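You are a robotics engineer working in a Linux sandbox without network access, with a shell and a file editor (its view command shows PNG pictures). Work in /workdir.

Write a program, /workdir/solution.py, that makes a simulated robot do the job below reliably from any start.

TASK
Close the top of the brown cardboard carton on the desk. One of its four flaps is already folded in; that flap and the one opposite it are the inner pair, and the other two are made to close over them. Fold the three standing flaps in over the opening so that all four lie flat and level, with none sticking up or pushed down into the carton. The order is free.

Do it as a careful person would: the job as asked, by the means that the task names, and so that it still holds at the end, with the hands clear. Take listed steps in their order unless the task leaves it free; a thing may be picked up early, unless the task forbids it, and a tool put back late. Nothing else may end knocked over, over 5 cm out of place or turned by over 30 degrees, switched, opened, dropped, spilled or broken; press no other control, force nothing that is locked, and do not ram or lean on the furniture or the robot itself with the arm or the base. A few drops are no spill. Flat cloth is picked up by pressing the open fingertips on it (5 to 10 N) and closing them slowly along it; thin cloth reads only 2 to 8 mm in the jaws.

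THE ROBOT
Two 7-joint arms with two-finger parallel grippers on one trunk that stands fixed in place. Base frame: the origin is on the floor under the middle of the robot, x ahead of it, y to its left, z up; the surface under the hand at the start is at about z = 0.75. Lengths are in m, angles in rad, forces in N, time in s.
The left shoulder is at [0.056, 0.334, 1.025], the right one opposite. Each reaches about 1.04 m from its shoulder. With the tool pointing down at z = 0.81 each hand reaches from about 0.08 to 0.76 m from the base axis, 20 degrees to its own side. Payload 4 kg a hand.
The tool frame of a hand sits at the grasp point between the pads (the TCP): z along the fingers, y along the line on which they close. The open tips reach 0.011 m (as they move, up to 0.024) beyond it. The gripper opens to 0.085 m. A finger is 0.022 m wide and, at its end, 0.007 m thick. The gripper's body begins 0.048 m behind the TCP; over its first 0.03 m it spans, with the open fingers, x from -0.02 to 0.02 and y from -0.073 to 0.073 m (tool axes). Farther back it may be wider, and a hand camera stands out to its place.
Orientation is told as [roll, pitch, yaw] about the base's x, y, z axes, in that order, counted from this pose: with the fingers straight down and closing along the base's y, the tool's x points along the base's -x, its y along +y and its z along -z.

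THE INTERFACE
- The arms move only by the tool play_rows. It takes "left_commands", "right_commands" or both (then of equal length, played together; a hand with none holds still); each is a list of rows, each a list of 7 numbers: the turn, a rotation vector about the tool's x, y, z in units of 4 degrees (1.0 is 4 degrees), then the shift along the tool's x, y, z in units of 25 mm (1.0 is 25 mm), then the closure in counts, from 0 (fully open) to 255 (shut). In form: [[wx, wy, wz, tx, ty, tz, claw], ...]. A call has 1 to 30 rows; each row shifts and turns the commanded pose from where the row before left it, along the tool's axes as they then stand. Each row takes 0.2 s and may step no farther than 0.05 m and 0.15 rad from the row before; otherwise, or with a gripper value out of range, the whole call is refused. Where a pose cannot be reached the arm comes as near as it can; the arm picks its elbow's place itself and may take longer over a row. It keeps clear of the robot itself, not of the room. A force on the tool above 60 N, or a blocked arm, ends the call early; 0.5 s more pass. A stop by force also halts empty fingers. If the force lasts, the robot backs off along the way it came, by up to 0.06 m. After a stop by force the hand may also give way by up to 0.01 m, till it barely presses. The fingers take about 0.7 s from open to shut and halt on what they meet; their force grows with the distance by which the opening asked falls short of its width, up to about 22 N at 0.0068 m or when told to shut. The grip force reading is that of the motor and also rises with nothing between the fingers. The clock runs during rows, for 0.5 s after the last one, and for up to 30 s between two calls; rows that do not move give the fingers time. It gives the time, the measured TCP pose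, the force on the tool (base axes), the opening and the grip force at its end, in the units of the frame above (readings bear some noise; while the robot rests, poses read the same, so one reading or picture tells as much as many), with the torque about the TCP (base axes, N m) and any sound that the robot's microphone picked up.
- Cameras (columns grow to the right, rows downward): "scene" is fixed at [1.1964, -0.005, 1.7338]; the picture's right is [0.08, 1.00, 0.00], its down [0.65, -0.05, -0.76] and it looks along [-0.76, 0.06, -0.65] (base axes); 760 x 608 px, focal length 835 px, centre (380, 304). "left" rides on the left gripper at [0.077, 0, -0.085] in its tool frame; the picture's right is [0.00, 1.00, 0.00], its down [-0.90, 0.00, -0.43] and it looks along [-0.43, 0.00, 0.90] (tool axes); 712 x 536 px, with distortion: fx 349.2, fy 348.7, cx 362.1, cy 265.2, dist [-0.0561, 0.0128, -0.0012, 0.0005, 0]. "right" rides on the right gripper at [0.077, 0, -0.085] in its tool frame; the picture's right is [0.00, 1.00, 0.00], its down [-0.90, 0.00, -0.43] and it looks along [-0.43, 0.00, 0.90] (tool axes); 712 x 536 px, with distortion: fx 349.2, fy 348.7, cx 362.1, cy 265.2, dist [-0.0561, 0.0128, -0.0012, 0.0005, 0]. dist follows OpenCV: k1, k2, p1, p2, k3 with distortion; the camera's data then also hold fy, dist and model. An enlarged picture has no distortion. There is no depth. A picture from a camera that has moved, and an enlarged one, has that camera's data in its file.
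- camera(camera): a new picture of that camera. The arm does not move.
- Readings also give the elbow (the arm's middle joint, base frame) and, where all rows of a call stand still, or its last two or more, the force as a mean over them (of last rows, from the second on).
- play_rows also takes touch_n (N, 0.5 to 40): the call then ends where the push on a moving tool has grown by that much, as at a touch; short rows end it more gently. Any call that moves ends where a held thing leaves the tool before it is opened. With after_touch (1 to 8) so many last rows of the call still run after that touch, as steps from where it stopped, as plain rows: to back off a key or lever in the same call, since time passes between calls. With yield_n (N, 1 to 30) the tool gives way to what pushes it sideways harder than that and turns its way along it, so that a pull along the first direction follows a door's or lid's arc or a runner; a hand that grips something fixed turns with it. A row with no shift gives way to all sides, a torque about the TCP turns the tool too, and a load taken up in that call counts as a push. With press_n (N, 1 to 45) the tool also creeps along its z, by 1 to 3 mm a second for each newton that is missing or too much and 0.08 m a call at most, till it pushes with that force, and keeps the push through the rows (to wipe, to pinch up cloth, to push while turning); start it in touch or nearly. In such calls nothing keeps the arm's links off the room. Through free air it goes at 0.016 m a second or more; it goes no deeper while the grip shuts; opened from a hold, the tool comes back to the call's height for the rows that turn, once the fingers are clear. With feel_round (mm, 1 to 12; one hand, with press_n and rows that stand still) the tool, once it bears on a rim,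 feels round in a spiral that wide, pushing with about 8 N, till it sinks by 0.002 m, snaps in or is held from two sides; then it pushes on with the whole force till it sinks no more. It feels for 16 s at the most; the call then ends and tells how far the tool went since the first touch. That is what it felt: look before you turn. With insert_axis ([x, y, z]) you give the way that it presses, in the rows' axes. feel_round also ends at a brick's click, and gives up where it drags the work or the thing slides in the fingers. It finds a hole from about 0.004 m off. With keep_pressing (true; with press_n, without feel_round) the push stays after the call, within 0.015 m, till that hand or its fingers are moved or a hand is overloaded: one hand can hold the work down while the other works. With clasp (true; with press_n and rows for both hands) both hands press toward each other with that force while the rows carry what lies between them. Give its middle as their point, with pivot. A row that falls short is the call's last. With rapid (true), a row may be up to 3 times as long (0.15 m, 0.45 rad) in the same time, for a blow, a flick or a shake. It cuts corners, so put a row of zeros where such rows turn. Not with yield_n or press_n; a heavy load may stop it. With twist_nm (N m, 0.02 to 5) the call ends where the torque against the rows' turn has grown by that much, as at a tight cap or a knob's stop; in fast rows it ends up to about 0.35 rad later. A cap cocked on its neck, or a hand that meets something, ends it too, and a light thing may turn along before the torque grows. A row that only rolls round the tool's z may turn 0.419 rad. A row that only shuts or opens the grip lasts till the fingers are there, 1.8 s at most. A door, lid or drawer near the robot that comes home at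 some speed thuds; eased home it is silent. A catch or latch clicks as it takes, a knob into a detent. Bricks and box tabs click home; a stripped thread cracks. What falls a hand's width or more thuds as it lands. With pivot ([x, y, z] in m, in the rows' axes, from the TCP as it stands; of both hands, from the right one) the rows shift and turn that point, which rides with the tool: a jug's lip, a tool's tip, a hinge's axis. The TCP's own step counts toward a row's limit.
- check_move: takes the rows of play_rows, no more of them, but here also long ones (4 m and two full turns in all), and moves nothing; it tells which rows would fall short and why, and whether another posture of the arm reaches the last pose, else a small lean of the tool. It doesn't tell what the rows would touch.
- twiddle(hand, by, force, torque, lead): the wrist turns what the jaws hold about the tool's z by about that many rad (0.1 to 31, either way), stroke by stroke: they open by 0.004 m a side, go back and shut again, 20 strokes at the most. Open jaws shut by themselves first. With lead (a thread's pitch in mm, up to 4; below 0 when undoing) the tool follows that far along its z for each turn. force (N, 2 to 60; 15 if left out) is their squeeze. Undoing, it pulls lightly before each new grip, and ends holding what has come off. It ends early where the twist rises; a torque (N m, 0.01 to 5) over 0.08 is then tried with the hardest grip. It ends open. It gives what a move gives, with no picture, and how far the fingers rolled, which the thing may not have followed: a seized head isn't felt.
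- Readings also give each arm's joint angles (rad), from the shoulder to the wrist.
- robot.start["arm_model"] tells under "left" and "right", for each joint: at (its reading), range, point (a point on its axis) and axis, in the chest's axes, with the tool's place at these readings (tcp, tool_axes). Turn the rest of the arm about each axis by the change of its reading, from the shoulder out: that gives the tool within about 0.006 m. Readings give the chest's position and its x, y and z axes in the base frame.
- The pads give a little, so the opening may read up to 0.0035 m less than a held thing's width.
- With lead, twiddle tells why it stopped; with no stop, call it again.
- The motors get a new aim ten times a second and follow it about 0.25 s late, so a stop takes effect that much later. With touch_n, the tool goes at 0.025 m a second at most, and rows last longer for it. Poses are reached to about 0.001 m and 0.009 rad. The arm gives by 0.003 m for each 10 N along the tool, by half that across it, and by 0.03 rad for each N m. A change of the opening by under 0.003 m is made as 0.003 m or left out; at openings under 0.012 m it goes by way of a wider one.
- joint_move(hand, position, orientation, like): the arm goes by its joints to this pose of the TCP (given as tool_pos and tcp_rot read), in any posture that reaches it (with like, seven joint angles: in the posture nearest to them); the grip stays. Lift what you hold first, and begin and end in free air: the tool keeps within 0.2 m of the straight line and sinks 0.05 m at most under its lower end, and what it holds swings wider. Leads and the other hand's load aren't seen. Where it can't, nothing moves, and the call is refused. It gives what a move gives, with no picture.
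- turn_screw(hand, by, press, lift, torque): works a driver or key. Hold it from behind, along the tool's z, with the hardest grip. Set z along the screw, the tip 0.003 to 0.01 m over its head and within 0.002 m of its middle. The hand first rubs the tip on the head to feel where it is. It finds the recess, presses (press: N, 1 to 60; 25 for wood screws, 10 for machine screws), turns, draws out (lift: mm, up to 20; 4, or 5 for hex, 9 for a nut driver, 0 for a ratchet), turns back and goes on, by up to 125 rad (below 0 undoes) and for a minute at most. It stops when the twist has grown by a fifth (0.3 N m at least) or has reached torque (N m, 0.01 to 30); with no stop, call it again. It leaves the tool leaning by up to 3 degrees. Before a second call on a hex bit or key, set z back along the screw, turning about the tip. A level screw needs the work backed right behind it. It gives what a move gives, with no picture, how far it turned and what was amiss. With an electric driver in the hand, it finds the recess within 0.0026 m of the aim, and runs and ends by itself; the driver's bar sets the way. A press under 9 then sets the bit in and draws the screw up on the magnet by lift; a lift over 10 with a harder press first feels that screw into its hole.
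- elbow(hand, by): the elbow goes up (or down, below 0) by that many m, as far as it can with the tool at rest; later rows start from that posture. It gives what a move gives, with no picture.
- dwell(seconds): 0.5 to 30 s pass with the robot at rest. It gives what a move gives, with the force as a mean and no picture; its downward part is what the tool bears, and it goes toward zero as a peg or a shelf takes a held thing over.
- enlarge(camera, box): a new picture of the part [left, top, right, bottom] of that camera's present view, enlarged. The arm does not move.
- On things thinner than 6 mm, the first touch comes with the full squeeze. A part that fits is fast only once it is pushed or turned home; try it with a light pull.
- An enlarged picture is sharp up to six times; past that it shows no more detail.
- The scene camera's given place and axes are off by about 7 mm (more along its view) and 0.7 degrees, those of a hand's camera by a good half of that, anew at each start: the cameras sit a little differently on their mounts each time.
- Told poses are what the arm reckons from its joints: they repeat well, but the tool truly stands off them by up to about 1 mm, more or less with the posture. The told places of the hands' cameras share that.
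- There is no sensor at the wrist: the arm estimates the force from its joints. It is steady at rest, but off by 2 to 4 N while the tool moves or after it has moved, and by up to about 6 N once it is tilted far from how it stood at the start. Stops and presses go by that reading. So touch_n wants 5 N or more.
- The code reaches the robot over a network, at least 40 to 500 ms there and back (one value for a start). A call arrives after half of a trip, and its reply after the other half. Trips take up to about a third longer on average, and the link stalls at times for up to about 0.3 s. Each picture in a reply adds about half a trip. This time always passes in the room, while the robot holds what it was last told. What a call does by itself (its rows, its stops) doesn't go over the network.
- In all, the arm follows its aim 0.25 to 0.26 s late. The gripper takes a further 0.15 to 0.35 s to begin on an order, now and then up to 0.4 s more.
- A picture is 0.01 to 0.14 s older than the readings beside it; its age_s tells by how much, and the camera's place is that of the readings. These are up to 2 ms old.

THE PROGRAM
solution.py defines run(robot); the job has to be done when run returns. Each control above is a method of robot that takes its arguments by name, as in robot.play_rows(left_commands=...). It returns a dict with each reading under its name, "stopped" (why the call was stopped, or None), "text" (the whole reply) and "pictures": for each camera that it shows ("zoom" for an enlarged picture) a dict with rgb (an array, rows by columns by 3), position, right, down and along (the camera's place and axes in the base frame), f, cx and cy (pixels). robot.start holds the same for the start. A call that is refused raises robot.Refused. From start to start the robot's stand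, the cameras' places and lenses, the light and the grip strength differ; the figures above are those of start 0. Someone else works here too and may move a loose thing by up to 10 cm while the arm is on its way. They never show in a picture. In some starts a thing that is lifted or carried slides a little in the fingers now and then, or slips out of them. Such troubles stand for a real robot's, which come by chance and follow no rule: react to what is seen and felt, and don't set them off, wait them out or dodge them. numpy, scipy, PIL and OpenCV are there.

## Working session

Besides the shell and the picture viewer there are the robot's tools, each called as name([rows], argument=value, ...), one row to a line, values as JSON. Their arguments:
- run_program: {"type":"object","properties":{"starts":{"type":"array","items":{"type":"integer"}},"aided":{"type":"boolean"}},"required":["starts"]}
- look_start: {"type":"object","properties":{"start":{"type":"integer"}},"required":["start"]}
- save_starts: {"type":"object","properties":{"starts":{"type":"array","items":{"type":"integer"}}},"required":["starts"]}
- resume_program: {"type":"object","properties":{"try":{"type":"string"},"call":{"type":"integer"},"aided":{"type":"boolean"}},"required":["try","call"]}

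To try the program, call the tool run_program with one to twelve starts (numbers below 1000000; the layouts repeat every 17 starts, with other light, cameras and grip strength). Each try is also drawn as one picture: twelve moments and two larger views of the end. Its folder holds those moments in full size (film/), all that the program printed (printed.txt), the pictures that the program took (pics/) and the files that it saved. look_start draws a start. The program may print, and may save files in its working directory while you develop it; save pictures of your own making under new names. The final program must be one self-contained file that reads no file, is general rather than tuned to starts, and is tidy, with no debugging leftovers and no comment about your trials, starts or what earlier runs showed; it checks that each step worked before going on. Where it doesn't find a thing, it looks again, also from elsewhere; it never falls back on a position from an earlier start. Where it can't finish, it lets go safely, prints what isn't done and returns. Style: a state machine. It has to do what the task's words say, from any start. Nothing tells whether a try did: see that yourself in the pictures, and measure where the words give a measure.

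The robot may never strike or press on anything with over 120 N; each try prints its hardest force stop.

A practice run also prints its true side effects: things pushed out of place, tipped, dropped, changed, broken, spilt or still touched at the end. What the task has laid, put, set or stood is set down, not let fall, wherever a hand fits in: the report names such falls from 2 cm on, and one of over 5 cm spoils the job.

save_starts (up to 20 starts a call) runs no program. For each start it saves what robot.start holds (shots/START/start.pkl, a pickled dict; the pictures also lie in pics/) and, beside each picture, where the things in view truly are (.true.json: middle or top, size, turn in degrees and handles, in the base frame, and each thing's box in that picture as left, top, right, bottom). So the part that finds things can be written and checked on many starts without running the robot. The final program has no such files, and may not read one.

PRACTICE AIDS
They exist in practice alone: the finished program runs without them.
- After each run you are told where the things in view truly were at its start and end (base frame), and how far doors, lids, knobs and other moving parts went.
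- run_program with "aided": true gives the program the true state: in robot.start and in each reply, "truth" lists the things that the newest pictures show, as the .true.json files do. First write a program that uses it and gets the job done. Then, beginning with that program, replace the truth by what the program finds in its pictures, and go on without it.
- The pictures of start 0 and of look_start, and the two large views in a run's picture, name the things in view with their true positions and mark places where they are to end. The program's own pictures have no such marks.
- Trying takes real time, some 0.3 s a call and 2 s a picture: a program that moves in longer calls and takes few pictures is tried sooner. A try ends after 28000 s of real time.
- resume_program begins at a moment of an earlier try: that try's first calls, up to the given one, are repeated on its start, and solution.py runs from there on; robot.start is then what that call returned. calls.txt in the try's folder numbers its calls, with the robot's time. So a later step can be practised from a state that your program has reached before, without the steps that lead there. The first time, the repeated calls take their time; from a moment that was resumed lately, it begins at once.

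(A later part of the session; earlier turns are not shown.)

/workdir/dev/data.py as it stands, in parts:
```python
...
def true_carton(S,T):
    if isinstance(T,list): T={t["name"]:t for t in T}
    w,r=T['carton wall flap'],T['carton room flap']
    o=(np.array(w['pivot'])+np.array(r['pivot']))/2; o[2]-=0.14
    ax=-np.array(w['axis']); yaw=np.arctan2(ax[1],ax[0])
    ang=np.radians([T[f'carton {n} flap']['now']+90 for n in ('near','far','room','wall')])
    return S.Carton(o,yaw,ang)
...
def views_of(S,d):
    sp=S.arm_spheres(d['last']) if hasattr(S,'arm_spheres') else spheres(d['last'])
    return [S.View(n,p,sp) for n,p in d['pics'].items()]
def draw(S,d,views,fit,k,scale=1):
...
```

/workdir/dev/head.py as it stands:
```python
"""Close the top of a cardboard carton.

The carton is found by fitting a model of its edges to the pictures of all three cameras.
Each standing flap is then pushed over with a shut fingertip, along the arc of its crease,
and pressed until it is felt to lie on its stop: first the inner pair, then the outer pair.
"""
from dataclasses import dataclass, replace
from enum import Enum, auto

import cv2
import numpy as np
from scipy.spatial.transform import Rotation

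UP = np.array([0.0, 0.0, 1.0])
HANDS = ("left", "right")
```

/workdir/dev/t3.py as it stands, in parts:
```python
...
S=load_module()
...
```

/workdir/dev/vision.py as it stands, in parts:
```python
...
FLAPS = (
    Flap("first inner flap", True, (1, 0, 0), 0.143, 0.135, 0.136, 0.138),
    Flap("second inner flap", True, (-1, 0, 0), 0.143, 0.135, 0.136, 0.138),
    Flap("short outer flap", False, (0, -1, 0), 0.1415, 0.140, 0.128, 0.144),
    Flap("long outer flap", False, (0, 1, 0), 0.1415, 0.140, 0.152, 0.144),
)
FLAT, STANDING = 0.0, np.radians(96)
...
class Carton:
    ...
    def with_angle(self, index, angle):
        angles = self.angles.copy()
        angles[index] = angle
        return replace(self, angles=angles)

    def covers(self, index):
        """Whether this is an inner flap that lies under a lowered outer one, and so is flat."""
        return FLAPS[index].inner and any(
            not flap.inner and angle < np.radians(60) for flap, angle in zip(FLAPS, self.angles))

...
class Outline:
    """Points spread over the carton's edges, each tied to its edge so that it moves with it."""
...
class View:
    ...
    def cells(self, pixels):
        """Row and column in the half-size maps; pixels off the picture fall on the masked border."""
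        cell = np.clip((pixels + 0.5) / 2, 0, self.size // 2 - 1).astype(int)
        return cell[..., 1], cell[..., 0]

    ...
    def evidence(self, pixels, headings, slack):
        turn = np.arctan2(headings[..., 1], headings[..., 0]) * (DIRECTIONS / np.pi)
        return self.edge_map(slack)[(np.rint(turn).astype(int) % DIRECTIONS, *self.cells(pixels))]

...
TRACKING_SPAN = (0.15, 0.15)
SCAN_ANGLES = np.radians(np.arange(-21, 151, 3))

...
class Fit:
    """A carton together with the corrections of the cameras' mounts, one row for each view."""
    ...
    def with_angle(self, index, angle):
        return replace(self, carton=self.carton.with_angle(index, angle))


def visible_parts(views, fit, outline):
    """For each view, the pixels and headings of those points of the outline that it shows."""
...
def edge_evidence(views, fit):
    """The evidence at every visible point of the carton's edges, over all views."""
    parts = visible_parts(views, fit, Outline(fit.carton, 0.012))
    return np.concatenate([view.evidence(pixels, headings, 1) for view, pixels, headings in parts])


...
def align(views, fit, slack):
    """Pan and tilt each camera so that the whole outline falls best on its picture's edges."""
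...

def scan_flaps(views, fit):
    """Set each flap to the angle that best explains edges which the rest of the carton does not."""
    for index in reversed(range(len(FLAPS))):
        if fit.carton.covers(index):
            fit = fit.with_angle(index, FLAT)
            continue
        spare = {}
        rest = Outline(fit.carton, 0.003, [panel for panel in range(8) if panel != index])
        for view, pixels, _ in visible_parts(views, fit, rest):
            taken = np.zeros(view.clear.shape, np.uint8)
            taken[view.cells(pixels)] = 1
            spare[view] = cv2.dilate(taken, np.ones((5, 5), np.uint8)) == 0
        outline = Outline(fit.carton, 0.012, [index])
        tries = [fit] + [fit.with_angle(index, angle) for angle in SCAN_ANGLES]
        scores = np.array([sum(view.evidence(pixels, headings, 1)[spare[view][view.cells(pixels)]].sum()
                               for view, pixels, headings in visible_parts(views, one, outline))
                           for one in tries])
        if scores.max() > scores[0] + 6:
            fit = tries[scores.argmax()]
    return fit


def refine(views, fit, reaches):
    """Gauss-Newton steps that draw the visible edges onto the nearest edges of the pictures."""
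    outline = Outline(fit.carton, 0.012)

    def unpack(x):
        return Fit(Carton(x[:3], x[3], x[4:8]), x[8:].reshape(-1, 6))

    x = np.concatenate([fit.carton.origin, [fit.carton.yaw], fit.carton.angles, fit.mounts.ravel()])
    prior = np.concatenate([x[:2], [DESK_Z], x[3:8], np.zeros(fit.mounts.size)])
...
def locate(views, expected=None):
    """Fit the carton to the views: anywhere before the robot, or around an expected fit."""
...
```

```bash
cd /workdir/dev; cat motion.py
```

```text
# ---------------------------------------------------------------- the arms

TOOL_DOWN = np.diag([-1.0, 1.0, -1.0])
OPEN, SHUT = 0, 255
TURN_UNIT, SHIFT_UNIT, ROWS_PER_CALL = np.radians(4), 0.025, 30
TIP_REACH, TIP_HALF_SIZE = 0.0235, np.array([0.011, 0.007])
WRIST_LENGTH, UPRIGHT_REACH, MOST_LEAN = 0.31, 0.58, np.radians(30)
TRAVEL_Z = DESK_Z + HEIGHT + max(flap.length for flap in FLAPS) + TIP_REACH + 0.045

# Spheres (y, z, radius) in the tool's axes that enclose the shut gripper and the wrist.
HAND_SPHERES = np.array(
    [(0, 0.012, 0.016), (0, -0.01, 0.02), (0, -0.03, 0.026)]
    + [(side * y, z, 0.024) for side in (-1, 1) for y, z in ((0.02, -0.045), (0.04, -0.065), (0.055, -0.09))]
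    + [(0, z, 0.055) for z in np.arange(-0.11, -0.32, -0.04)])


def tool_axes(roll_pitch_yaw):
    return Rotation.from_euler("xyz", roll_pitch_yaw).as_matrix() @ TOOL_DOWN


class Arms:
    """Moves the hands along straight lines between poses, each a (position, axes) pair."""

    def __init__(self, robot):
        self.robot, self.reading = robot, robot.start
        chest, axes = np.array(robot.start["chest position"]), np.array(robot.start["chest axes"])
        self.shoulders = {hand: chest + robot.start["arm_model"][hand]["point"][1] @ axes for hand in HANDS}

    def pose(self, hand):
        return np.array(self.reading[hand + "_tool_pos"]), tool_axes(self.reading[hand + "_tcp_rot"])

    def is_at(self, hand, position, tolerance=0.008):
        return np.linalg.norm(self.pose(hand)[0] - position) < tolerance

    def tip_height(self, hand):
        """The height of the lowest corner of the shut fingertips."""
        position, axes = self.pose(hand)
        return position[2] + TIP_REACH * axes[2, 2] - np.abs(axes[2, :2]) @ TIP_HALF_SIZE

    def spheres(self):
        """Spheres (x, y, z, radius) that cover both hands and forearms."""
        spheres = []
        for hand in HANDS:
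            position, axes = self.pose(hand)
            spheres.append(np.column_stack([position + HAND_SPHERES[:, :2] @ axes[:, 1:].T, HAND_SPHERES[:, 2]]))
            forearm = np.linspace(position - WRIST_LENGTH * axes[:, 2], self.reading[hand + "_elbow"], 8)
            spheres.append(np.column_stack([forearm, np.full(8, 0.06)]))
        return np.vstack(spheres)

    def _steps(self, hand, path, step):
        position, axes = self.pose(hand)
        steps = []
        for goal, goal_axes in path:
            turn = Rotation.from_matrix(axes.T @ goal_axes).as_rotvec()
            count = max(1, int(np.ceil(max(np.linalg.norm(goal - position) / step, np.linalg.norm(turn) / 0.1))))
            for _ in range(count):
                shift = axes.T @ (goal - position) / count
                steps.append([*(turn / count / TURN_UNIT).tolist(), *(shift / SHIFT_UNIT).tolist()])
                axes = axes @ Rotation.from_rotvec(turn / count).as_matrix()
            position = goal
        return steps

    def move(self, paths, step=0.03, claw=SHUT, **guard):
        """Follow a path with each hand that has one. Returns why the arms stopped short, or None."""
        steps = {hand: self._steps(hand, path, step) for hand, path in paths.items()}
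        length = max(len(own) for own in steps.values())
        rows = {hand: [row + [claw] for row in own + [[0.0] * 6] * (length - len(own))]
                for hand, own in steps.items()}
        for first in range(0, length, ROWS_PER_CALL):
            commands = {hand + "_commands": own[first:first + ROWS_PER_CALL] for hand, own in rows.items()}
            self.reading = self.robot.play_rows(**commands, **guard)
            if self.reading["stopped"]:
                return self.reading["stopped"]
        return None

    def way_up(self, hand):
        """The path straight up to the height that clears the standing flaps; empty from there on."""
        position, axes = self.pose(hand)
        return [(np.append(position[:2], TRAVEL_Z), axes)] if position[2] < TRAVEL_Z - 0.005 else []

    def travel(self, goals):
        """Bring hands to poses above the flaps, rising first. Returns whether they all arrived."""
        for _ in range(2):
            if self.move({hand: self.way_up(hand) + [goal] for hand, goal in goals.items()}):
                return False
            if all(self.is_at(hand, goal[0]) for hand, goal in goals.items()):
                return True
        return False


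def lookouts(middle):
    """A pose for each hand from which its camera overlooks a carton at this place."""
    poses = {}
    for hand, side in zip(HANDS, (1, -1)):
        ahead = np.clip(middle[0] - 0.11, 0.28, 0.44)
        aside = side * np.clip(side * middle[1] + 0.19, 0.10, 0.42)
        poses[hand] = np.array([ahead, aside, DESK_Z + 0.54]), tool_axes([-side * 0.15, -0.12, 0.0])
    return poses


def hand_for(carton, index):
    """The hand on the flap's side of the carton, or else on its side of the robot."""
    crease, outward = carton.crease(index)
    return "left" if (outward[1] if abs(outward[1]) > 0.7 else crease[1]) > 0 else "right"


class Stroke:
    """The poses by which a shut fingertip comes down outside a flap and pushes it over."""

    EDGE_MARGIN, CLEARANCE, LAST_ANGLE, OVERTRAVEL = 0.028, 0.03, np.radians(8), 0.012

    def __init__(self, carton, index, hand, shoulder):
        self.index, self.hand = index, hand
        flap = FLAPS[index]
        crease, outward = carton.crease(index)
        self.level = crease[2] + BOARD / 2

        def on_flap(angle, radius):
            return crease + radius * (UP * np.sin(angle) - outward * np.cos(angle))

        # The stroke begins outside the upright flap at least, so it catches the flap at any lesser angle.
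        first_angle = max(carton.angles[index], np.pi / 2)
        radius = flap.length - self.EDGE_MARGIN
        outside = on_flap(first_angle, flap.length) + self.CLEARANCE * outward - self.EDGE_MARGIN * UP
        landing = on_flap(FLAT, radius)
        self.axes = self._leaning_axes(shoulder, [outside, landing])

        self.entry = self._touching(outside, outward)
        self.hover = np.append(self.entry[0][:2], TRAVEL_Z), self.axes
        self.arc = [self._touching(on_flap(angle, radius), UP * np.cos(angle) + outward * np.sin(angle))
                    for angle in np.linspace(first_angle, self.LAST_ANGLE, 14)]
        self.press = self._touching(landing - self.OVERTRAVEL * UP, UP)

    @staticmethod
    def _leaning_axes(shoulder, points):
        """Fingers down, tilted away from the shoulder as far as the most distant point requires."""
        away = max(((point - shoulder) * (1, 1, 0) for point in points), key=np.linalg.norm)
        distance = np.linalg.norm(away)
        lean = np.arcsin(np.clip((distance - UPRIGHT_REACH) / WRIST_LENGTH, 0.0, np.sin(MOST_LEAN)))
        return Rotation.from_rotvec(lean * np.cross(away / distance, UP)).as_matrix() @ TOOL_DOWN

    def _touching(self, point, normal):
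        """The pose in which the fingertips rest on the board whose middle plane is given."""
        standoff = BOARD / 2 + np.abs(normal @ self.axes[:, :2]) @ TIP_HALF_SIZE
        return point + standoff * normal - TIP_REACH * self.axes[:, 2], self.axes


# ---------------------------------------------------------------- the job

LEAST_MATCH, LEAST_POINTS = 0.62, 250
FLAT_TOLERANCE, LEVEL_TOLERANCE, AIM_TOLERANCE = np.radians(5), 0.01, 0.015
GUARD_N, PRESS_N = 10, 7
MOST_STROKES, MOST_APPROACHES = 4, 20
LOOK_SHIFTS = np.array([(0, 0), (-0.12, 0), (0, 0.15), (0, -0.15), (-0.12, 0.1), (-0.12, -0.1)])


class State(Enum):
    SURVEY = auto()
    CHOOSE = auto()
    APPROACH = auto()
    AIM = auto()
    LOWER = auto()
    FOLD = auto()
    PRESS = auto()
    FINISH = auto()
    END = auto()


class CartonCloser:
    """The state machine: each state is a method that returns the next state."""

    def __init__(self, robot):
        self.robot, self.arms = robot, Arms(robot)
        self.fit = None
        self.stroke = None
        self.to_press = set()
        self.strokes = [0] * len(FLAPS)
        self.approaches = 0
        self.failed_looks = 0
        self.trouble = None

    def run(self):
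        state = State.SURVEY
        while state is not State.END:
            try:
                state = getattr(self, state.name.lower())()
            except self.robot.Refused as refusal:
                self.trouble = f"the robot refused a call ({refusal})"
                state = State.END if state is State.FINISH else State.FINISH
        self.report()

    def look(self, anywhere=False):
        """Fit the carton to new pictures. Returns whether the fit is good enough to act on."""
        spheres = self.arms.spheres()
        views = [View(name, self.robot.camera(camera=name)["pictures"][name], spheres)
                 for name in ("scene", *HANDS)]
        fit = locate(views, None if anywhere else self.fit)
        evidence = edge_evidence(views, fit)
        if len(evidence) < LEAST_POINTS or evidence.mean() + CHANCE < LEAST_MATCH:
            return False
        if self.fit is None:
            folded = min((i for i, flap in enumerate(FLAPS) if flap.inner), key=lambda i: fit.carton.angles[i])
            self.to_press = set(range(len(FLAPS))) - {folded}
        self.fit = fit
        return True

    def open_flaps(self):
        """The flaps not yet felt on their stops or not seen to lie level, the inner ones first."""
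        return [index for index, angle in enumerate(self.fit.carton.angles)
                if index in self.to_press or abs(angle - FLAT) > FLAT_TOLERANCE]

    def next_flap(self):
        """The flap to work on, or None. No outer flap is closed onto an inner one that sticks up."""
        for index in self.open_flaps():
            if self.strokes[index] < MOST_STROKES:
                return index
            if FLAPS[index].inner and self.fit.carton.angles[index] > 2 * FLAT_TOLERANCE:
                break
        return None

    def plan(self, index, hand):
        return Stroke(self.fit.carton, index, hand, self.arms.shoulders[hand])

    def survey(self):
        """Lift both hands and find the carton; after a miss, look more widely from elsewhere."""
        middle = WORKSPACE_MIDDLE if self.fit is None else self.fit.carton.origin
        self.arms.travel(lookouts(middle[:2] + LOOK_SHIFTS[self.failed_looks]))
        if self.look(anywhere=self.failed_looks > 0):
            self.failed_looks = 0
            return State.CHOOSE
        self.failed_looks += 1
        if self.failed_looks < len(LOOK_SHIFTS):
            return State.SURVEY
        self.trouble = "the carton could not be found"
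        return State.FINISH

    def choose(self):
        index = self.next_flap()
        if index is None or self.approaches >= MOST_APPROACHES:
            return State.FINISH
        self.stroke = self.plan(index, hand_for(self.fit.carton, index))
        return State.APPROACH

    def approach(self):
        """Bring the working hand over the outside of the flap while the other one watches."""
        self.approaches += 1
        self.arms.travel({**lookouts(self.fit.carton.origin), self.stroke.hand: self.stroke.hover})
        if self.arms.is_at(self.stroke.hand, self.stroke.hover[0]):
            return State.AIM
        self.strokes[self.stroke.index] += 1
        return self.setback("the hand did not get there")

    def aim(self):
        """Look once more just before touching, since the carton may have been moved."""
        if not self.look():
            return self.setback("the carton was lost from sight")
        fresh = self.plan(self.stroke.index, self.stroke.hand)
        if self.next_flap() != fresh.index or not self.arms.is_at(fresh.hand, fresh.hover[0], AIM_TOLERANCE):
            return State.CHOOSE
        self.stroke = fresh
        return State.LOWER

    def lower(self):
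        self.strokes[self.stroke.index] += 1
        if self.follow([self.stroke.hover, self.stroke.entry]):
            return State.FOLD
        return self.setback("the fingers met something on the way down")

    def fold(self):
        if self.follow(self.stroke.arc):
            return State.PRESS
        return self.setback("the push was stopped early")

    def press(self):
        """Press the flap onto its stop, and check that the stop is at the height of the rim."""
        stroke = self.stroke
        if not self.arms.move({stroke.hand: [stroke.press]}, step=0.002, touch_n=PRESS_N):
            return self.setback("no stop was felt")
        if abs(self.arms.tip_height(stroke.hand) - stroke.level) > LEVEL_TOLERANCE:
            return self.setback("the stop was not at the height of the rim")
        self.to_press.discard(stroke.index)
        self.fit = self.fit.with_angle(stroke.index, FLAT)
        return State.SURVEY

    def finish(self):
        """Leave both hands open and well above the carton."""
        middle = WORKSPACE_MIDDLE if self.fit is None else self.fit.carton.origin
        self.arms.travel(lookouts(middle))
        self.arms.move({hand: [self.arms.pose(hand)] for hand in HANDS}, claw=OPEN)
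        return State.END

    def follow(self, path):
        """Move the working hand slowly, stopping at a touch. Returns whether it reached the end."""
        hand = self.stroke.hand
        return not self.arms.move({hand: path}, step=0.015, touch_n=GUARD_N) and self.arms.is_at(hand, path[-1][0])

    def setback(self, reason):
        print(f"{FLAPS[self.stroke.index].name}: {reason}; looking again.")
        return State.SURVEY

    def report(self):
        if self.trouble:
            print(f"Stopped: {self.trouble}.")
        if self.fit is None:
            print("Not done: no flap has been folded.")
        elif self.open_flaps():
            print("Not done: not flat are the " + ", the ".join(FLAPS[i].name for i in self.open_flaps()) + ".")
        elif self.trouble:
            print("All flaps were pressed flat, but the end could not be checked.")
        else:
            print("Done: all four flaps lie flat.")


def run(robot):
    CartonCloser(robot).run()
```

```bash
cd /workdir/dev; cat harness.py; cat t6.py; cat t3.py; cat data.py; ls /workdir/runs; nproc
```

```text
# ======== development harness
import pickle
np.set_printoptions(precision=0, suppress=True)
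class Tested(CartonCloser):
    def __init__(self, robot, plan):
        super().__init__(robot); self.T = {}; self.plan = plan; self.count = {}; self.log = []; self.data = []
        self.note(robot.start)
        cam = robot.camera
        def camera(**kw):
            r = cam(**kw); self.note(r); self.pics[kw["camera"]] = dict(r["pictures"][kw["camera"]]); return r
        robot.camera = camera
    def note(self, r):
        for t in r.get("truth") or []: self.T[t["name"]] = t
    def true(self):
        T = self.T; w, r = T['carton wall flap'], T['carton room flap']
        o = (np.array(w['pivot']) + np.array(r['pivot'])) / 2; o[2] -= 0.14
        ax = -np.array(w['axis'])
        return Carton(o, np.arctan2(ax[1], ax[0]), np.radians([T[f'carton {n} flap']['now'] + 90 for n in ('near', 'far', 'room', 'wall')]))
    def look(self, anywhere=False):
        self.pics = {}
        ok = super().look(anywhere)
        c = self.true()
        self.data.append({"tag": "v0" if not self.data else "x", "pics": self.pics, "truth": dict(self.T), "last": {k: v for k, v in self.arms.reading.items() if k != "pictures"}})
        if ok:
            f = self.fit.carton
            self.log.append([*np.abs(f.origin - c.origin) * 1000, abs(np.degrees(f.yaw - c.yaw)), *np.abs(np.degrees(f.angles - c.angles))])
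        else: print("look failed")
        return ok
    def shove(self, side, dist, off):
        self.pics = {}
        saved = {h: self.arms.pose(h) for h in HANDS}
        c = self.true(); A = self.arms
        crease, out = c.crease(side); along = np.cross(UP, out)
        p = crease + along * off; p[2] = 0.80
        hand = "left" if p[1] > 0 else "right"
        axes = Rotation.from_rotvec(0.8 * np.cross(-out, UP)).as_matrix() @ TOOL_DOWN
        tcp = lambda q: (q - TIP_REACH * axes[:, 2], axes)
        pre = p + out * 0.07
        A.travel(lookouts(c.origin))
        A.move({hand: [tcp(np.append(pre[:2], 1.13)), tcp(pre)]})
        A.move({hand: [tcp(p - out * dist)]}, step=0.008)
        A.move({hand: [tcp(p - out * (dist - 0.07)), tcp(np.append((p - out * (dist - 0.07))[:2], 1.13))]})
        A.travel(lookouts(c.origin))
        A.travel(saved)
        self.note(self.robot.camera(camera="scene")); d = self.true()
        print("SHOVED", (d.origin - c.origin) * 1000, round(np.degrees(d.yaw - c.yaw)), np.degrees(d.angles))
    def hook(self, name):
        self.count[name] = self.count.get(name, 0) + 1
        if (name, self.count[name]) in self.plan: self.shove(*self.plan[name, self.count[name]])
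    def survey(self): self.hook("survey"); return super().survey()
    def aim(self): self.hook("aim"); return super().aim()
    def lower(self): self.hook("lower"); return super().lower()
    def press(self):
        s = super().press(); self.felt = getattr(self, "felt", []) + [round((self.arms.tip_height(self.stroke.hand) - self.stroke.level) * 1000, 1)]; return s

PLANS = [
    {("survey", 1): (1, 0.10, 0.0)},
    {("aim", 1): (2, 0.10, 0.0)},
    {("aim", 2): (3, 0.09, -0.06)},
    {("lower", 1): (1, 0.07, 0.07)},
    {("lower", 2): (3, 0.045, 0.0)},
    {("lower", 3): (2, 0.09, 0.03)},
]
def run(robot):
    key = {0.3525: 0, 0.4005: 1, 0.4055: 2, 0.3434: 3, 0.3939: 4, 0.4377: 5}.get(robot.start["left_tool_pos"][0])
    m = Tested(robot, PLANS[key] if key is not None else {})
    m.run()
    c = m.true()
    print("max err", np.max(m.log, 0), "felt", m.felt, "strokes", m.strokes, "end", c.origin * 1000, round(np.degrees(c.yaw)), np.degrees(c.angles))
    pickle.dump(m.data, open("data.pkl", "wb"))
from t3 import *
def degrade(d,rng):
    for p in d['pics'].values():
        im=p['rgb'].astype(np.float32)*rng.uniform(0.55,1.35)*rng.uniform(0.92,1.08,3)
        im=cv2.GaussianBlur(im,(0,0),rng.uniform(0.3,1.3))
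        im+=rng.normal(0,rng.uniform(0,4),im.shape)
        p['rgb']=np.clip(im,0,255).astype(np.uint8)
def job(a):
    path,mode=a
    D=pickle.load(open(path,'rb')); rng=np.random.default_rng(sum(map(ord,path))); out=[]; M={}
    for d in D:
        c0=true_carton(S,d['truth']); first=d['tag']=='v0'
        if mode=='degrade': degrade(d,rng)
        V,c=transform(d,c0,0 if first else rng.uniform(-.3,.3),np.append(rng.uniform(-.07,.07,2),0)*(not first))
        ang=c0.angles.copy()
        if mode=='wrong':
            up=[i for i in range(4) if ang[i]>0.1]
            if up: ang[up[0]]=0
            else: ang[3]=1.6
        exp=None if first or (mode=='global') else S.Fit(S.Carton(c0.origin,c0.yaw,ang),np.array([M[n] for n in d['pics']]))
        f=S.locate(V,exp); ev=S.edge_evidence(V,f); M.update(zip(d['pics'],f.mounts))
        dy=(f.carton.yaw-c.yaw+np.pi)%(2*np.pi)-np.pi
        out.append((path.split('/')[-2],d['tag'],0,(f.carton.origin-c.origin)*1000,np.degrees(dy),np.degrees(f.carton.angles-c.angles),ev.mean()+S.CHANCE,len(ev),np.degrees(c.angles)))
    return out
if __name__=='__main__':
    np.set_printoptions(precision=1)
    for mode in sys.argv[2:]:
        R=sum(mp.Pool(2).map(job,[(p,mode) for p in sorted(glob.glob(sys.argv[1]))],1),[])
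        print('==',mode,len(R))
        for r in R:
            if np.abs(r[3]).max()>10 or abs(r[4])>2 or np.abs(r[5]).max()>4.5 or r[6]<0.62: print(r[0],r[1],r[3],'%.1f'%r[4],r[5],'%.2f'%r[6],r[7],r[8].round())
        print('quality',np.round(np.percentile([r[6] for r in R],[0,5,50,100])*100),'seen',np.percentile([r[7] for r in R],[0,5,50,100]))
from data import *
import multiprocessing as mp, os
cv2.setNumThreads(1)
S=load_module()
def transform(d,c,yaw,shift):
    """move the cameras so that the carton appears turned and shifted"""
    R=S.turn_about_z(yaw); o=c.origin
    f=lambda p:(np.array(p)-o)@R.T+o+shift
    V=views_of(S,d)
    for v in V: v.eye=f(v.eye); v.axes=v.axes@R.T
    return V,S.Carton(o+shift,c.yaw+yaw,c.angles)
def job(path):
    D=pickle.load(open(path,'rb')); rng=np.random.default_rng(len(path)+sum(map(ord,path))); out=[]
    M={}; yaw0=rng.uniform(-np.pi,np.pi)
    for d in D:
        c0=true_carton(S,d['truth'])
        first=d['tag']=='v0'
        V,c=transform(d,c0,rng.uniform(-np.pi,np.pi) if first else rng.uniform(-.4,.4),np.append(rng.uniform(-.07,.07,2),0))
        t=time.time()
        exp=None if first else S.Fit(S.Carton(c0.origin,c0.yaw,np.where(c0.angles<1.55,0,c0.angles)),np.array([M[n] for n in d['pics']]))
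        f=S.locate(V,exp); t=time.time()-t
        ev=S.edge_evidence(V,f); M.update(zip(d['pics'],f.mounts))
        dy=(f.carton.yaw-c.yaw+np.pi)%(2*np.pi)-np.pi
        out.append((path.split('/')[-2],d['tag'],t,(f.carton.origin-c.origin)*1000,np.degrees(dy),np.degrees(f.carton.angles-c.angles),ev.mean()+S.CHANCE,len(ev)))
    return out
if __name__=='__main__':
    R=sum(mp.Pool(2).map(job,sorted(glob.glob(sys.argv[1] if len(sys.argv)>1 else '/workdir/runs/00[34]*/data.pkl'))),[])
    np.set_printoptions(precision=1)
    for r in R:
        if np.abs(r[3]).max()>7 or abs(r[4])>1.5 or np.abs(r[5]).max()>3: print(r[0],r[1],r[3],'%.1f'%r[4],r[5],'%.2f'%r[6],r[7])
    print(len(R),'time',np.mean([r[2] for r in R]),np.max([r[2] for r in R]))
    print('pos med',np.median([r[3] for r in R],0),'std',np.std([r[3] for r in R],0),'ang med',np.median([r[5] for r in R],0),np.std([r[5] for r in R],0))
    print('quality',np.round(np.percentile([r[6] for r in R],[0,5,50,100])*100),'seen',np.percentile([r[7] for r in R],[0,5,50,100]))
import pickle, glob, numpy as np, cv2, sys, time
from scipy.spatial.transform import Rotation
np.set_printoptions(precision=4, suppress=True, linewidth=200)
def load_module(parts=('head','vision')):
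    src=''.join(open(f'/workdir/dev/{p}.py').read() for p in parts)
    import types
    m=types.ModuleType('sol'); sys.modules['sol']=m
    exec(compile(src,'sol','exec'),m.__dict__); return m
def true_carton(S,T):
    if isinstance(T,list): T={t["name"]:t for t in T}
    w,r=T['carton wall flap'],T['carton room flap']
    o=(np.array(w['pivot'])+np.array(r['pivot']))/2; o[2]-=0.14
    ax=-np.array(w['axis']); yaw=np.arctan2(ax[1],ax[0])
    ang=np.radians([T[f'carton {n} flap']['now']+90 for n in ('near','far','room','wall')])
    return S.Carton(o,yaw,ang)
def spheres(reading):
    DOWN=np.diag([-1.,1,-1]); out=[]
    for h in ('left','right'):
        p=np.array(reading[h+'_tool_pos']); R=Rotation.from_euler('xyz',reading[h+'_tcp_rot']).as_matrix()@DOWN
        loc=[(0,0,0.012,0.016),(0,0,-0.01,0.02),(0,0,-0.03,0.026)]+[(0,s*y,z,0.024) for s in(-1,1) for y,z in((0.02,-0.045),(0.04,-0.065),(0.055,-0.09))]+[(0,0,z,0.055) for z in np.arange(-0.11,-0.32,-0.04)]
        for x,y,z,r in loc: out.append([*(p+R@[x,y,z]),r])
        w=p-0.31*R[:,2]
        for q in np.linspace(w,reading[h+'_elbow'],8): out.append([*q,0.06])
    return np.array(out)
def views_of(S,d):
    sp=S.arm_spheres(d['last']) if hasattr(S,'arm_spheres') else spheres(d['last'])
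    return [S.View(n,p,sp) for n,p in d['pics'].items()]
def draw(S,d,views,fit,k,scale=1):
    v=views[k]; p=list(d['pics'].values())[k]
    rgb=p['rgb']
    if p.get('dist') is not None:
        K=np.diag([*v.focal,1.]);K[:2,2]=v.centre; rgb=cv2.undistort(rgb,K,np.array(p['dist']))
    im=(255*(rgb[:,:,::-1]/255.)**0.7).astype(np.uint8).copy()
    m=cv2.resize(v.clear.astype(np.uint8),tuple(v.size),interpolation=0)==0
    im[m]=im[m]//2+np.array([60,0,0],np.uint8)
    im=cv2.resize(im,None,fx=scale,fy=scale,interpolation=cv2.INTER_CUBIC)
    o=S.Outline(fit.carton,0.008); P,Dd=o.place(fit.carton)
    px,hd=v.project(P,Dd,fit.mounts[k]); seen=S.in_sight(fit.carton,P,v.eye); ev=v.evidence(px,hd,1)
    for q,s,e in zip(px,seen,ev):
        if s: cv2.circle(im,tuple(np.rint(((q+0.5)*scale-0.5)).astype(int).tolist()),1,(0,255,0) if e>0 else (0,0,255),-1)
    return im
002_start0
003_start1
004_start10
004_start11
004_start12
004_start13
004_start2
004_start3
004_start4
004_start5
004_start6
004_start7
004_start8
004_start9
005_start12
006_start2
006_start3
006_start4
006_start5
006_start6
006_start7
2
```

```bash
cd /workdir/dev; export OMP_NUM_THREADS=1 OPENBLAS_NUM_THREADS=1; time python t6.py '/workdir/runs/006*/data.pkl' wrong global
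```

```text
== wrong 50
006_start2 x [-3.  -2.2 -2.8] -0.2 [  0.    0.    1.6 -93.1] 0.83 426 [ 0.  0.  0. 93.]
006_start2 x [-2.7 -3.3  0.4] -0.2 [ -0.    0.   -1.8 -20.4] 0.75 553 [0. 0. 0. 0.]
006_start3 x [-1.3  0.1 -3. ] -0.2 [  0.   -0.    1.5 -93.3] 0.85 504 [ 0.  0.  0. 93.]
006_start4 x [-5.7 -2.2 -3.8] 0.3 [ -0.   -0.    1.8 -92.7] 0.82 479 [ 0.  0.  0. 93.]
006_start6 x [-1.6  0.6 -0.5] -0.2 [ -0.    0.    2.  -92.4] 0.83 486 [ 0.  0.  0. 93.]
006_start6 x [-2.2  0.2  3.1] -0.3 [ -0.   -0.    1.1 -21.9] 0.71 636 [0. 0. 0. 0.]
006_start7 x [ 0.3 -2.7 -0.8] -0.0 [  0.    0.    1.2 -93.9] 0.85 587 [ 0.  0.  0. 93.]
006_start7 x [ 2.3 -3.4  0.6] -0.1 [ 0.   0.   2.  -8.7] 0.78 689 [0. 0. 0. 0.]
quality [71. 79. 83. 90.] seen [426.  494.1 694.5 951. ]
== global 50
006_start2 x [-3.1 -2.1 -2.8] -0.2 [ -0.   -0.    1.6 -93.1] 0.83 426 [ 0.  0.  0. 93.]
006_start3 x [-2.   0.5 -3.8] -0.2 [ -0.    0.    1.7 -93. ] 0.84 505 [ 0.  0.  0. 93.]
006_start4 x [-5.7 -2.2 -3.8] 0.3 [ -0.   -0.    1.8 -92.7] 0.82 479 [ 0.  0.  0. 93.]
006_start6 x [-1.6  0.6 -0.5] -0.2 [ -0.    0.    2.  -92.4] 0.83 486 [ 0.  0.  0. 93.]
006_start7 x [ 0.6 -2.4 -3. ] 0.1 [ -0.   -0.    2.7 -93.5] 0.85 649 [ 0.  0.  0. 93.]
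006_start7 x [ 0.5 -1.2 -2.6] 0.1 [ -0.    0.    2.1 -93.1] 0.84 560 [ 0.  0.  0. 93.]
quality [79. 80. 84. 90.] seen [426.  494.6 693.  951. ]
real	3m50.952s
user	7m5.846s
sys	0m2.056s
```

```bash
cd /workdir/dev; export OMP_NUM_THREADS=1 OPENBLAS_NUM_THREADS=1; cat > t7.py <<'EOF'
from t3 import *
D=pickle.load(open('/workdir/runs/006_start2/data.pkl','rb'))
for k,d in enumerate(D):
    c=true_carton(S,d['truth']); print(k,np.degrees(c.angles).round(),d['last']['left_tool_pos'],d['last']['right_tool_pos'])
k=int(sys.argv[1]); d=D[k]; c=true_carton(S,d['truth'])
V=views_of(S,d)
f=S.locate(V,S.Fit(c,np.zeros((3,6))))
g=S.locate(V,S.Fit(c.with_angle(3,0),np.zeros((3,6))))
for x in (f,g):
    ev=S.edge_evidence(V,x); print(np.degrees(x.carton.angles),len(ev),ev.sum(),ev.mean())
rows=[]
for x in (f,g):
    ims=[draw(S,d,V,x,i) for i in range(3)]
    rows.append(np.hstack([cv2.resize(im,(660,500)) for im in ims]))
cv2.imwrite('/tmp/t7.png',np.vstack(rows))
EOF
python t7.py 6
```

```text
0 [  0. 100. 100.  93.] [0.4104, 0.1898, 1.29] [0.4096, -0.1903, 1.2905]
1 [  0. 100. 100.  93.] [0.4399, 0.1841, 1.2904] [0.3931, -0.006, 1.1102]
2 [  0.   0. 100.  93.] [0.44, 0.1854, 1.2898] [0.4399, -0.1972, 1.2887]
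3 [  0.   0. 100.  93.] [0.4402, 0.1841, 1.2901] [0.6047, -0.2054, 1.11]
4 [ 0.  0.  0. 93.] [0.4399, 0.1855, 1.2898] [0.4402, -0.1928, 1.2914]
5 [ 0.  0.  0. 93.] [0.6049, 0.1893, 1.1109] [0.4399, -0.1959, 1.2892]
6 [0. 0. 0. 0.] [0.4406, 0.1877, 1.2894] [0.4401, -0.1945, 1.2904]
[0.     0.     0.7111 0.4749] 527 290.18732 0.55064005
[0.     0.     0.7111 0.4749] 527 290.18732 0.55064005
```

```bash
cd /workdir/dev; export OMP_NUM_THREADS=1 OPENBLAS_NUM_THREADS=1; python t7.py 5 | tail -2; cp /tmp/t7.png /tmp/t7_5.png; python t7.py 4 | tail -2
```

```text
[ 0.0013  0.0021  1.1819 94.1387] 519 260.7038 0.50231946
[ 0.     -0.      1.6249 -0.0914] 426 207.19669 0.4863772
[-0.0002  0.0031  1.2947 92.8839] 624 313.788 0.5028654
[-0.0002  0.0031  1.2963 92.8807] 624 313.788 0.5028654
```

View /tmp/t7_5.png

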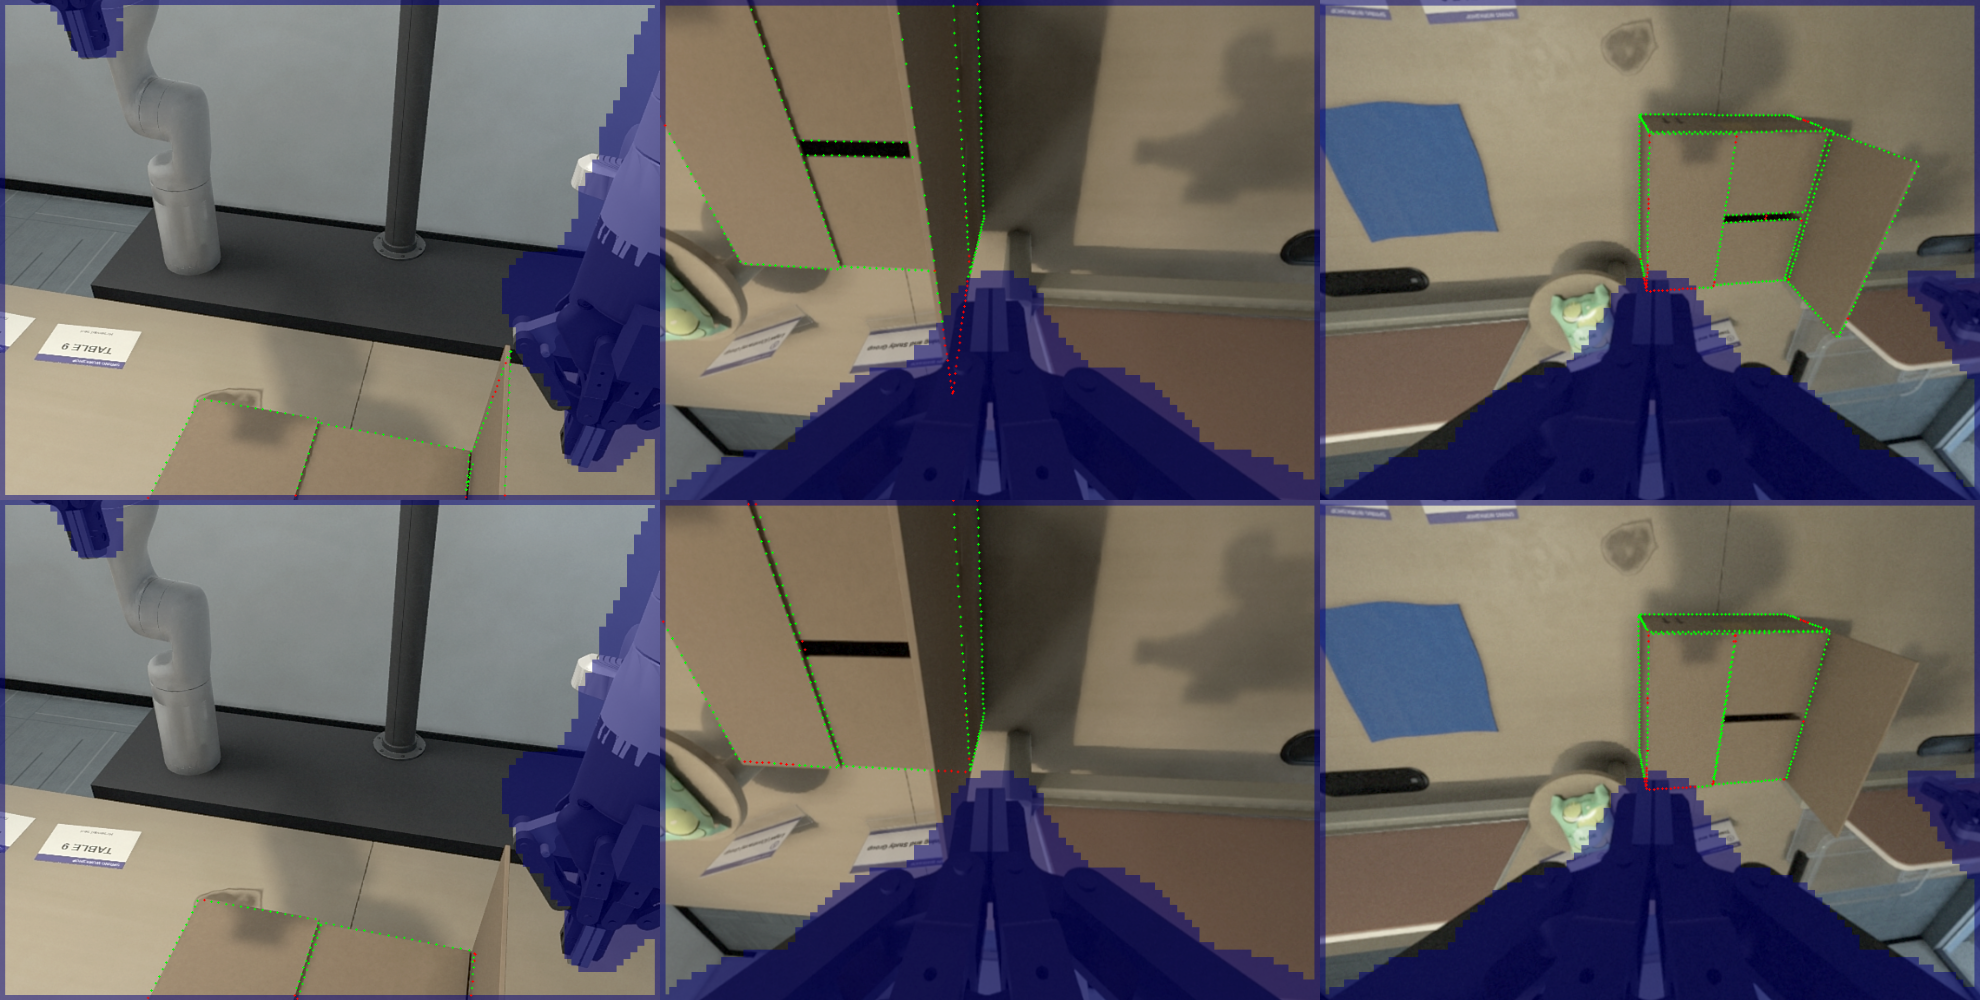

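```bash
cd /workdir/dev; export OMP_NUM_THREADS=1 OPENBLAS_NUM_THREADS=1; cp vision.py vision_old.py; python - <<'EOF'
s=open('vision.py').read()
a=s.index('def scan_flaps'); b=s.index('def refine')
new='''def explained(views, fit, flap, rest):
    """The evidence for a flap and for the rest of the carton; edges that they share count once."""
    total = 0.0
    for (view, *own), (_, *others) in zip(visible_parts(views, fit, flap), visible_parts(views, fit, rest)):
        taken = np.zeros(view.clear.shape, np.uint8)
        taken[view.cells(others[0])] = 1
        spare = cv2.dilate(taken, np.ones((5, 5), np.uint8))[view.cells(own[0])] == 0
        total += view.evidence(*own, 1)[spare].sum() + view.evidence(*others, 1).sum()
    return total


def scan_flaps(views, fit):
    """Set each flap to the angle at which the carton explains clearly the most edges."""
    for index in reversed(range(len(FLAPS))):
        if fit.carton.covers(index):
            fit = fit.with_angle(index, FLAT)
            continue
        flap = Outline(fit.carton, 0.006, [index])
        rest = Outline(fit.carton, 0.006, [panel for panel in range(8) if panel != index])
        tries = [fit] + [fit.with_angle(index, angle) for angle in SCAN_ANGLES]
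        scores = np.array([explained(views, one, flap, rest) for one in tries])
        if scores.max() > scores[0] + CLEAR_GAIN:
            fit = tries[scores.argmax()]
    return fit


'''
s=s[:a]+new+s[b:]
s=s.replace("SCAN_ANGLES = np.radians(np.arange(-21, 151, 3))","SCAN_ANGLES, CLEAR_GAIN = np.radians(np.arange(-21, 151, 3)), 14")
open('vision.py','w').write(s)
EOF
cat > t8.py <<'EOF'
# score profiles over flap angle around the true fit
from t3 import *
import matplotlib
EOF
cat > t8.py <<'EOF'
from t3 import *
def job(path):
    D=pickle.load(open(path,'rb')); out=[]
    for k,d in enumerate(D):
        c=true_carton(S,d['truth']); V=views_of(S,d)
        f=S.refine(V,S.align(V,S.Fit(c,np.zeros((3,6))),3),(12,10,8,6,4,3,3))
        t=time.time()
        for i in range(4):
            if f.carton.covers(i): continue
            flap=S.Outline(f.carton,0.006,[i]); rest=S.Outline(f.carton,0.006,[p for p in range(8) if p!=i])
            s0=S.explained(V,f,flap,rest)
            sc=np.array([S.explained(V,f.with_angle(i,a),flap,rest) for a in S.SCAN_ANGLES])-s0
            dd=np.abs(S.SCAN_ANGLES-c.angles[i]); far=dd>np.radians(7); near=dd<np.radians(3.1)
            out.append((path.split('/')[-2],k,i,round(np.degrees(c.angles[i])),sc[near].max(),sc[far].max(),round(np.degrees(S.SCAN_ANGLES[far][sc[far].argmax()])),time.time()-t))
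    return out
if __name__=='__main__':
    R=sum(mp.Pool(2).map(job,sorted(glob.glob(sys.argv[1])),1),[])
    R.sort(key=lambda r:r[4]-r[5])
    for r in R[:25]: print(r[:4],'near %.0f far %.0f at %d'%r[4:7])
    print(len(R),'max far',max(r[5] for r in R),'time',max(r[7] for r in R))
EOF
time python t8.py '/workdir/runs/00[46]*/data.pkl'
```

```text
multiprocessing.pool.RemoteTraceback: 
"""
Traceback (most recent call last):
  File "/workdir/dev/t8.py", line 6, in job
    f=S.refine(V,S.align(V,S.Fit(c,np.zeros((3,6))),3),(12,10,8,6,4,3,3))
  File "sol", line 372, in refine
ValueError: operands could not be broadcast together with shapes (26,) (20,) 
"""

The above exception was the direct cause of the following exception:

Traceback (most recent call last):
  File "/workdir/dev/t8.py", line 17, in <module>
    R=sum(mp.Pool(2).map(job,sorted(glob.glob(sys.argv[1])),1),[])
          ~~~~~~~~~~~~~~^^^^^^^^^^^^^^^^^^^^^^^^^^^^^^^^^^^^^^
ValueError: operands could not be broadcast together with shapes (26,) (20,) 

real	0m59.488s
user	1m47.276s
sys	0m1.755s
```

```bash
cd /workdir/dev; export OMP_NUM_THREADS=1 OPENBLAS_NUM_THREADS=1; sed -i 's/np.zeros((3,6))/np.zeros((len(V),6))/' t8.py; time python t8.py '/workdir/runs/00[46]*/data.pkl'
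```

```text
('004_start10', 4, 2, 100) near -7 far -15 at -21
('004_start6', 4, 2, 100) near -20 far -30 at -21
('004_start5', 4, 2, 100) near 1 far -10 at -21
('004_start7', 4, 2, 100) near -8 far -20 at -21
('004_start6', 1, 0, 0) near -1 far -14 at 48
('004_start2', 2, 1, 22) near -22 far -38 at 33
('004_start2', 4, 2, 100) near -12 far -28 at -21
('004_start4', 4, 2, 100) near 5 far -12 at -21
('004_start13', 4, 3, 93) near -7 far -26 at -21
('004_start2', 1, 0, 0) near -14 far -35 at 66
('006_start3', 4, 3, 93) near -11 far -34 at -21
('004_start8', 1, 0, 0) near -2 far -25 at 36
('004_start10', 4, 3, 93) near -4 far -27 at -21
('006_start4', 4, 3, 93) near 6 far -19 at -21
('004_start8', 4, 3, 93) near 4 far -21 at -21
('004_start13', 4, 2, 100) near 1 far -24 at -21
('004_start9', 7, 3, 93) near -15 far -40 at -6
('006_start5', 5, 3, 93) near -27 far -53 at -15
('004_start5', 1, 0, 0) near -2 far -28 at 36
('004_start8', 4, 2, 100) near 10 far -16 at -21
('004_start3', 7, 3, 93) near -24 far -51 at -21
('004_start5', 7, 3, 93) near -11 far -39 at -21
('004_start11', 1, 0, 0) near -2 far -31 at 75
('004_start5', 4, 3, 93) near 1 far -30 at -21
('004_start2', 2, 0, 0) near -11 far -41 at -9
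494 max far -9.741486 time 2.1243317127227783
real	2m19.095s
user	4m8.190s
sys	0m1.853s
```

```bash
cd /workdir/dev; export OMP_NUM_THREADS=1 OPENBLAS_NUM_THREADS=1; python - <<'EOF'
s=open('vision.py').read()
s=s.replace("""        tries = [fit] + [fit.with_angle(index, angle) for angle in SCAN_ANGLES]
        scores = np.array([explained""","""        angles = SCAN_ANGLES if FLAPS[index].inner else SCAN_ANGLES[SCAN_ANGLES >= FLAT]
        tries = [fit] + [fit.with_angle(index, angle) for angle in angles]
        scores = np.array([explained""")
open('vision.py','w').write(s)
EOF
time python t6.py '/workdir/runs/006*/data.pkl' wrong global
```

```text
== wrong 50
quality [79. 80. 84. 90.] seen [519.  573.7 696.  951. ]
== global 50
quality [79. 80. 85. 90.] seen [518.  572.  694.5 951. ]
real	4m42.428s
user	8m39.424s
sys	0m2.129s
```

```bash
cd /workdir/dev; export OMP_NUM_THREADS=1 OPENBLAS_NUM_THREADS=1; (python t3.py '/workdir/runs/004*/data.pkl'; python t6.py '/workdir/runs/004*/data.pkl' wrong global degrade; python t6.py '/workdir/runs/006*/data.pkl' degrade) 2>&1
```

```text
004_start4 hover_far [-7.2 -6.3  0.2] 0.3 [-1.  -0.1 -0.9  0.5] 0.82 414
004_start4 hover_room [-3.2 -8.1  0.6] 0.1 [ 1.4  0.9 -1.3  1.3] 0.87 315
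110 time 3.6600106260993264 8.621355533599854
pos med [-0.4 -1.8 -0.8] std [2.4 2.5 1.3] ang med [0.  0.  0.1 0.4] [0.5 0.6 1.2 0.6]
quality [76. 80. 84. 92.] seen [274.  298.4 713.  918. ]
== wrong 110
004_start11 hover_wall [-7.8  2.9 -0.3] -0.1 [  0.   -0.    1.5 -92.7] 0.88 242 [ 0.  0.  0. 93.]
quality [75. 79. 84. 91.] seen [242. 296. 713. 917.]
Still running in the background as job /tmp/bash_jobs.1000/850f72fcfa8b (pid 2158).
```

```bash
cat /tmp/bash_jobs.1000/850f72fcfa8b/stdout
```

```text
004_start4 hover_far [-7.2 -6.3  0.2] 0.3 [-1.  -0.1 -0.9  0.5] 0.82 414
004_start4 hover_room [-3.2 -8.1  0.6] 0.1 [ 1.4  0.9 -1.3  1.3] 0.87 315
110 time 3.6600106260993264 8.621355533599854
pos med [-0.4 -1.8 -0.8] std [2.4 2.5 1.3] ang med [0.  0.  0.1 0.4] [0.5 0.6 1.2 0.6]
quality [76. 80. 84. 92.] seen [274.  298.4 713.  918. ]
== wrong 110
004_start11 hover_wall [-7.8  2.9 -0.3] -0.1 [  0.   -0.    1.5 -92.7] 0.88 242 [ 0.  0.  0. 93.]
quality [75. 79. 84. 91.] seen [242. 296. 713. 917.]
== global 110
004_start11 hover_room [-2.2  7.7  1.5] 89.7 [   0.    -0.  -102.7  -90.5] 0.76 300 [  0.   0. 100.  93.]
004_start11 hover_wall [-8.9  3.9 -0.6] 0.1 [ -0.   -0.    1.6 -92.7] 0.87 242 [ 0.  0.  0. 93.]
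004_start7 hover_wall [ 0.1 -0.  -1.9] -0.3 [  0.    0.    1.9 -92.7] 0.84 320 [ 0.  0.  0. 93.]
quality [76. 79. 84. 91.] seen [242.  296.  712.5 917. ]
== degrade 110
quality [75. 77. 83. 91.] seen [273.  304.1 713.  952. ]
== degrade 50
quality [77. 79. 83. 89.] seen [517.  587.9 697.  952. ]
```

```bash
cd /workdir/dev; cat head.py vision.py motion.py harness.py > ../solution.py; python -c "import ast;ast.parse(open('/workdir/solution.py').read())"
```

```text
(no output)
```

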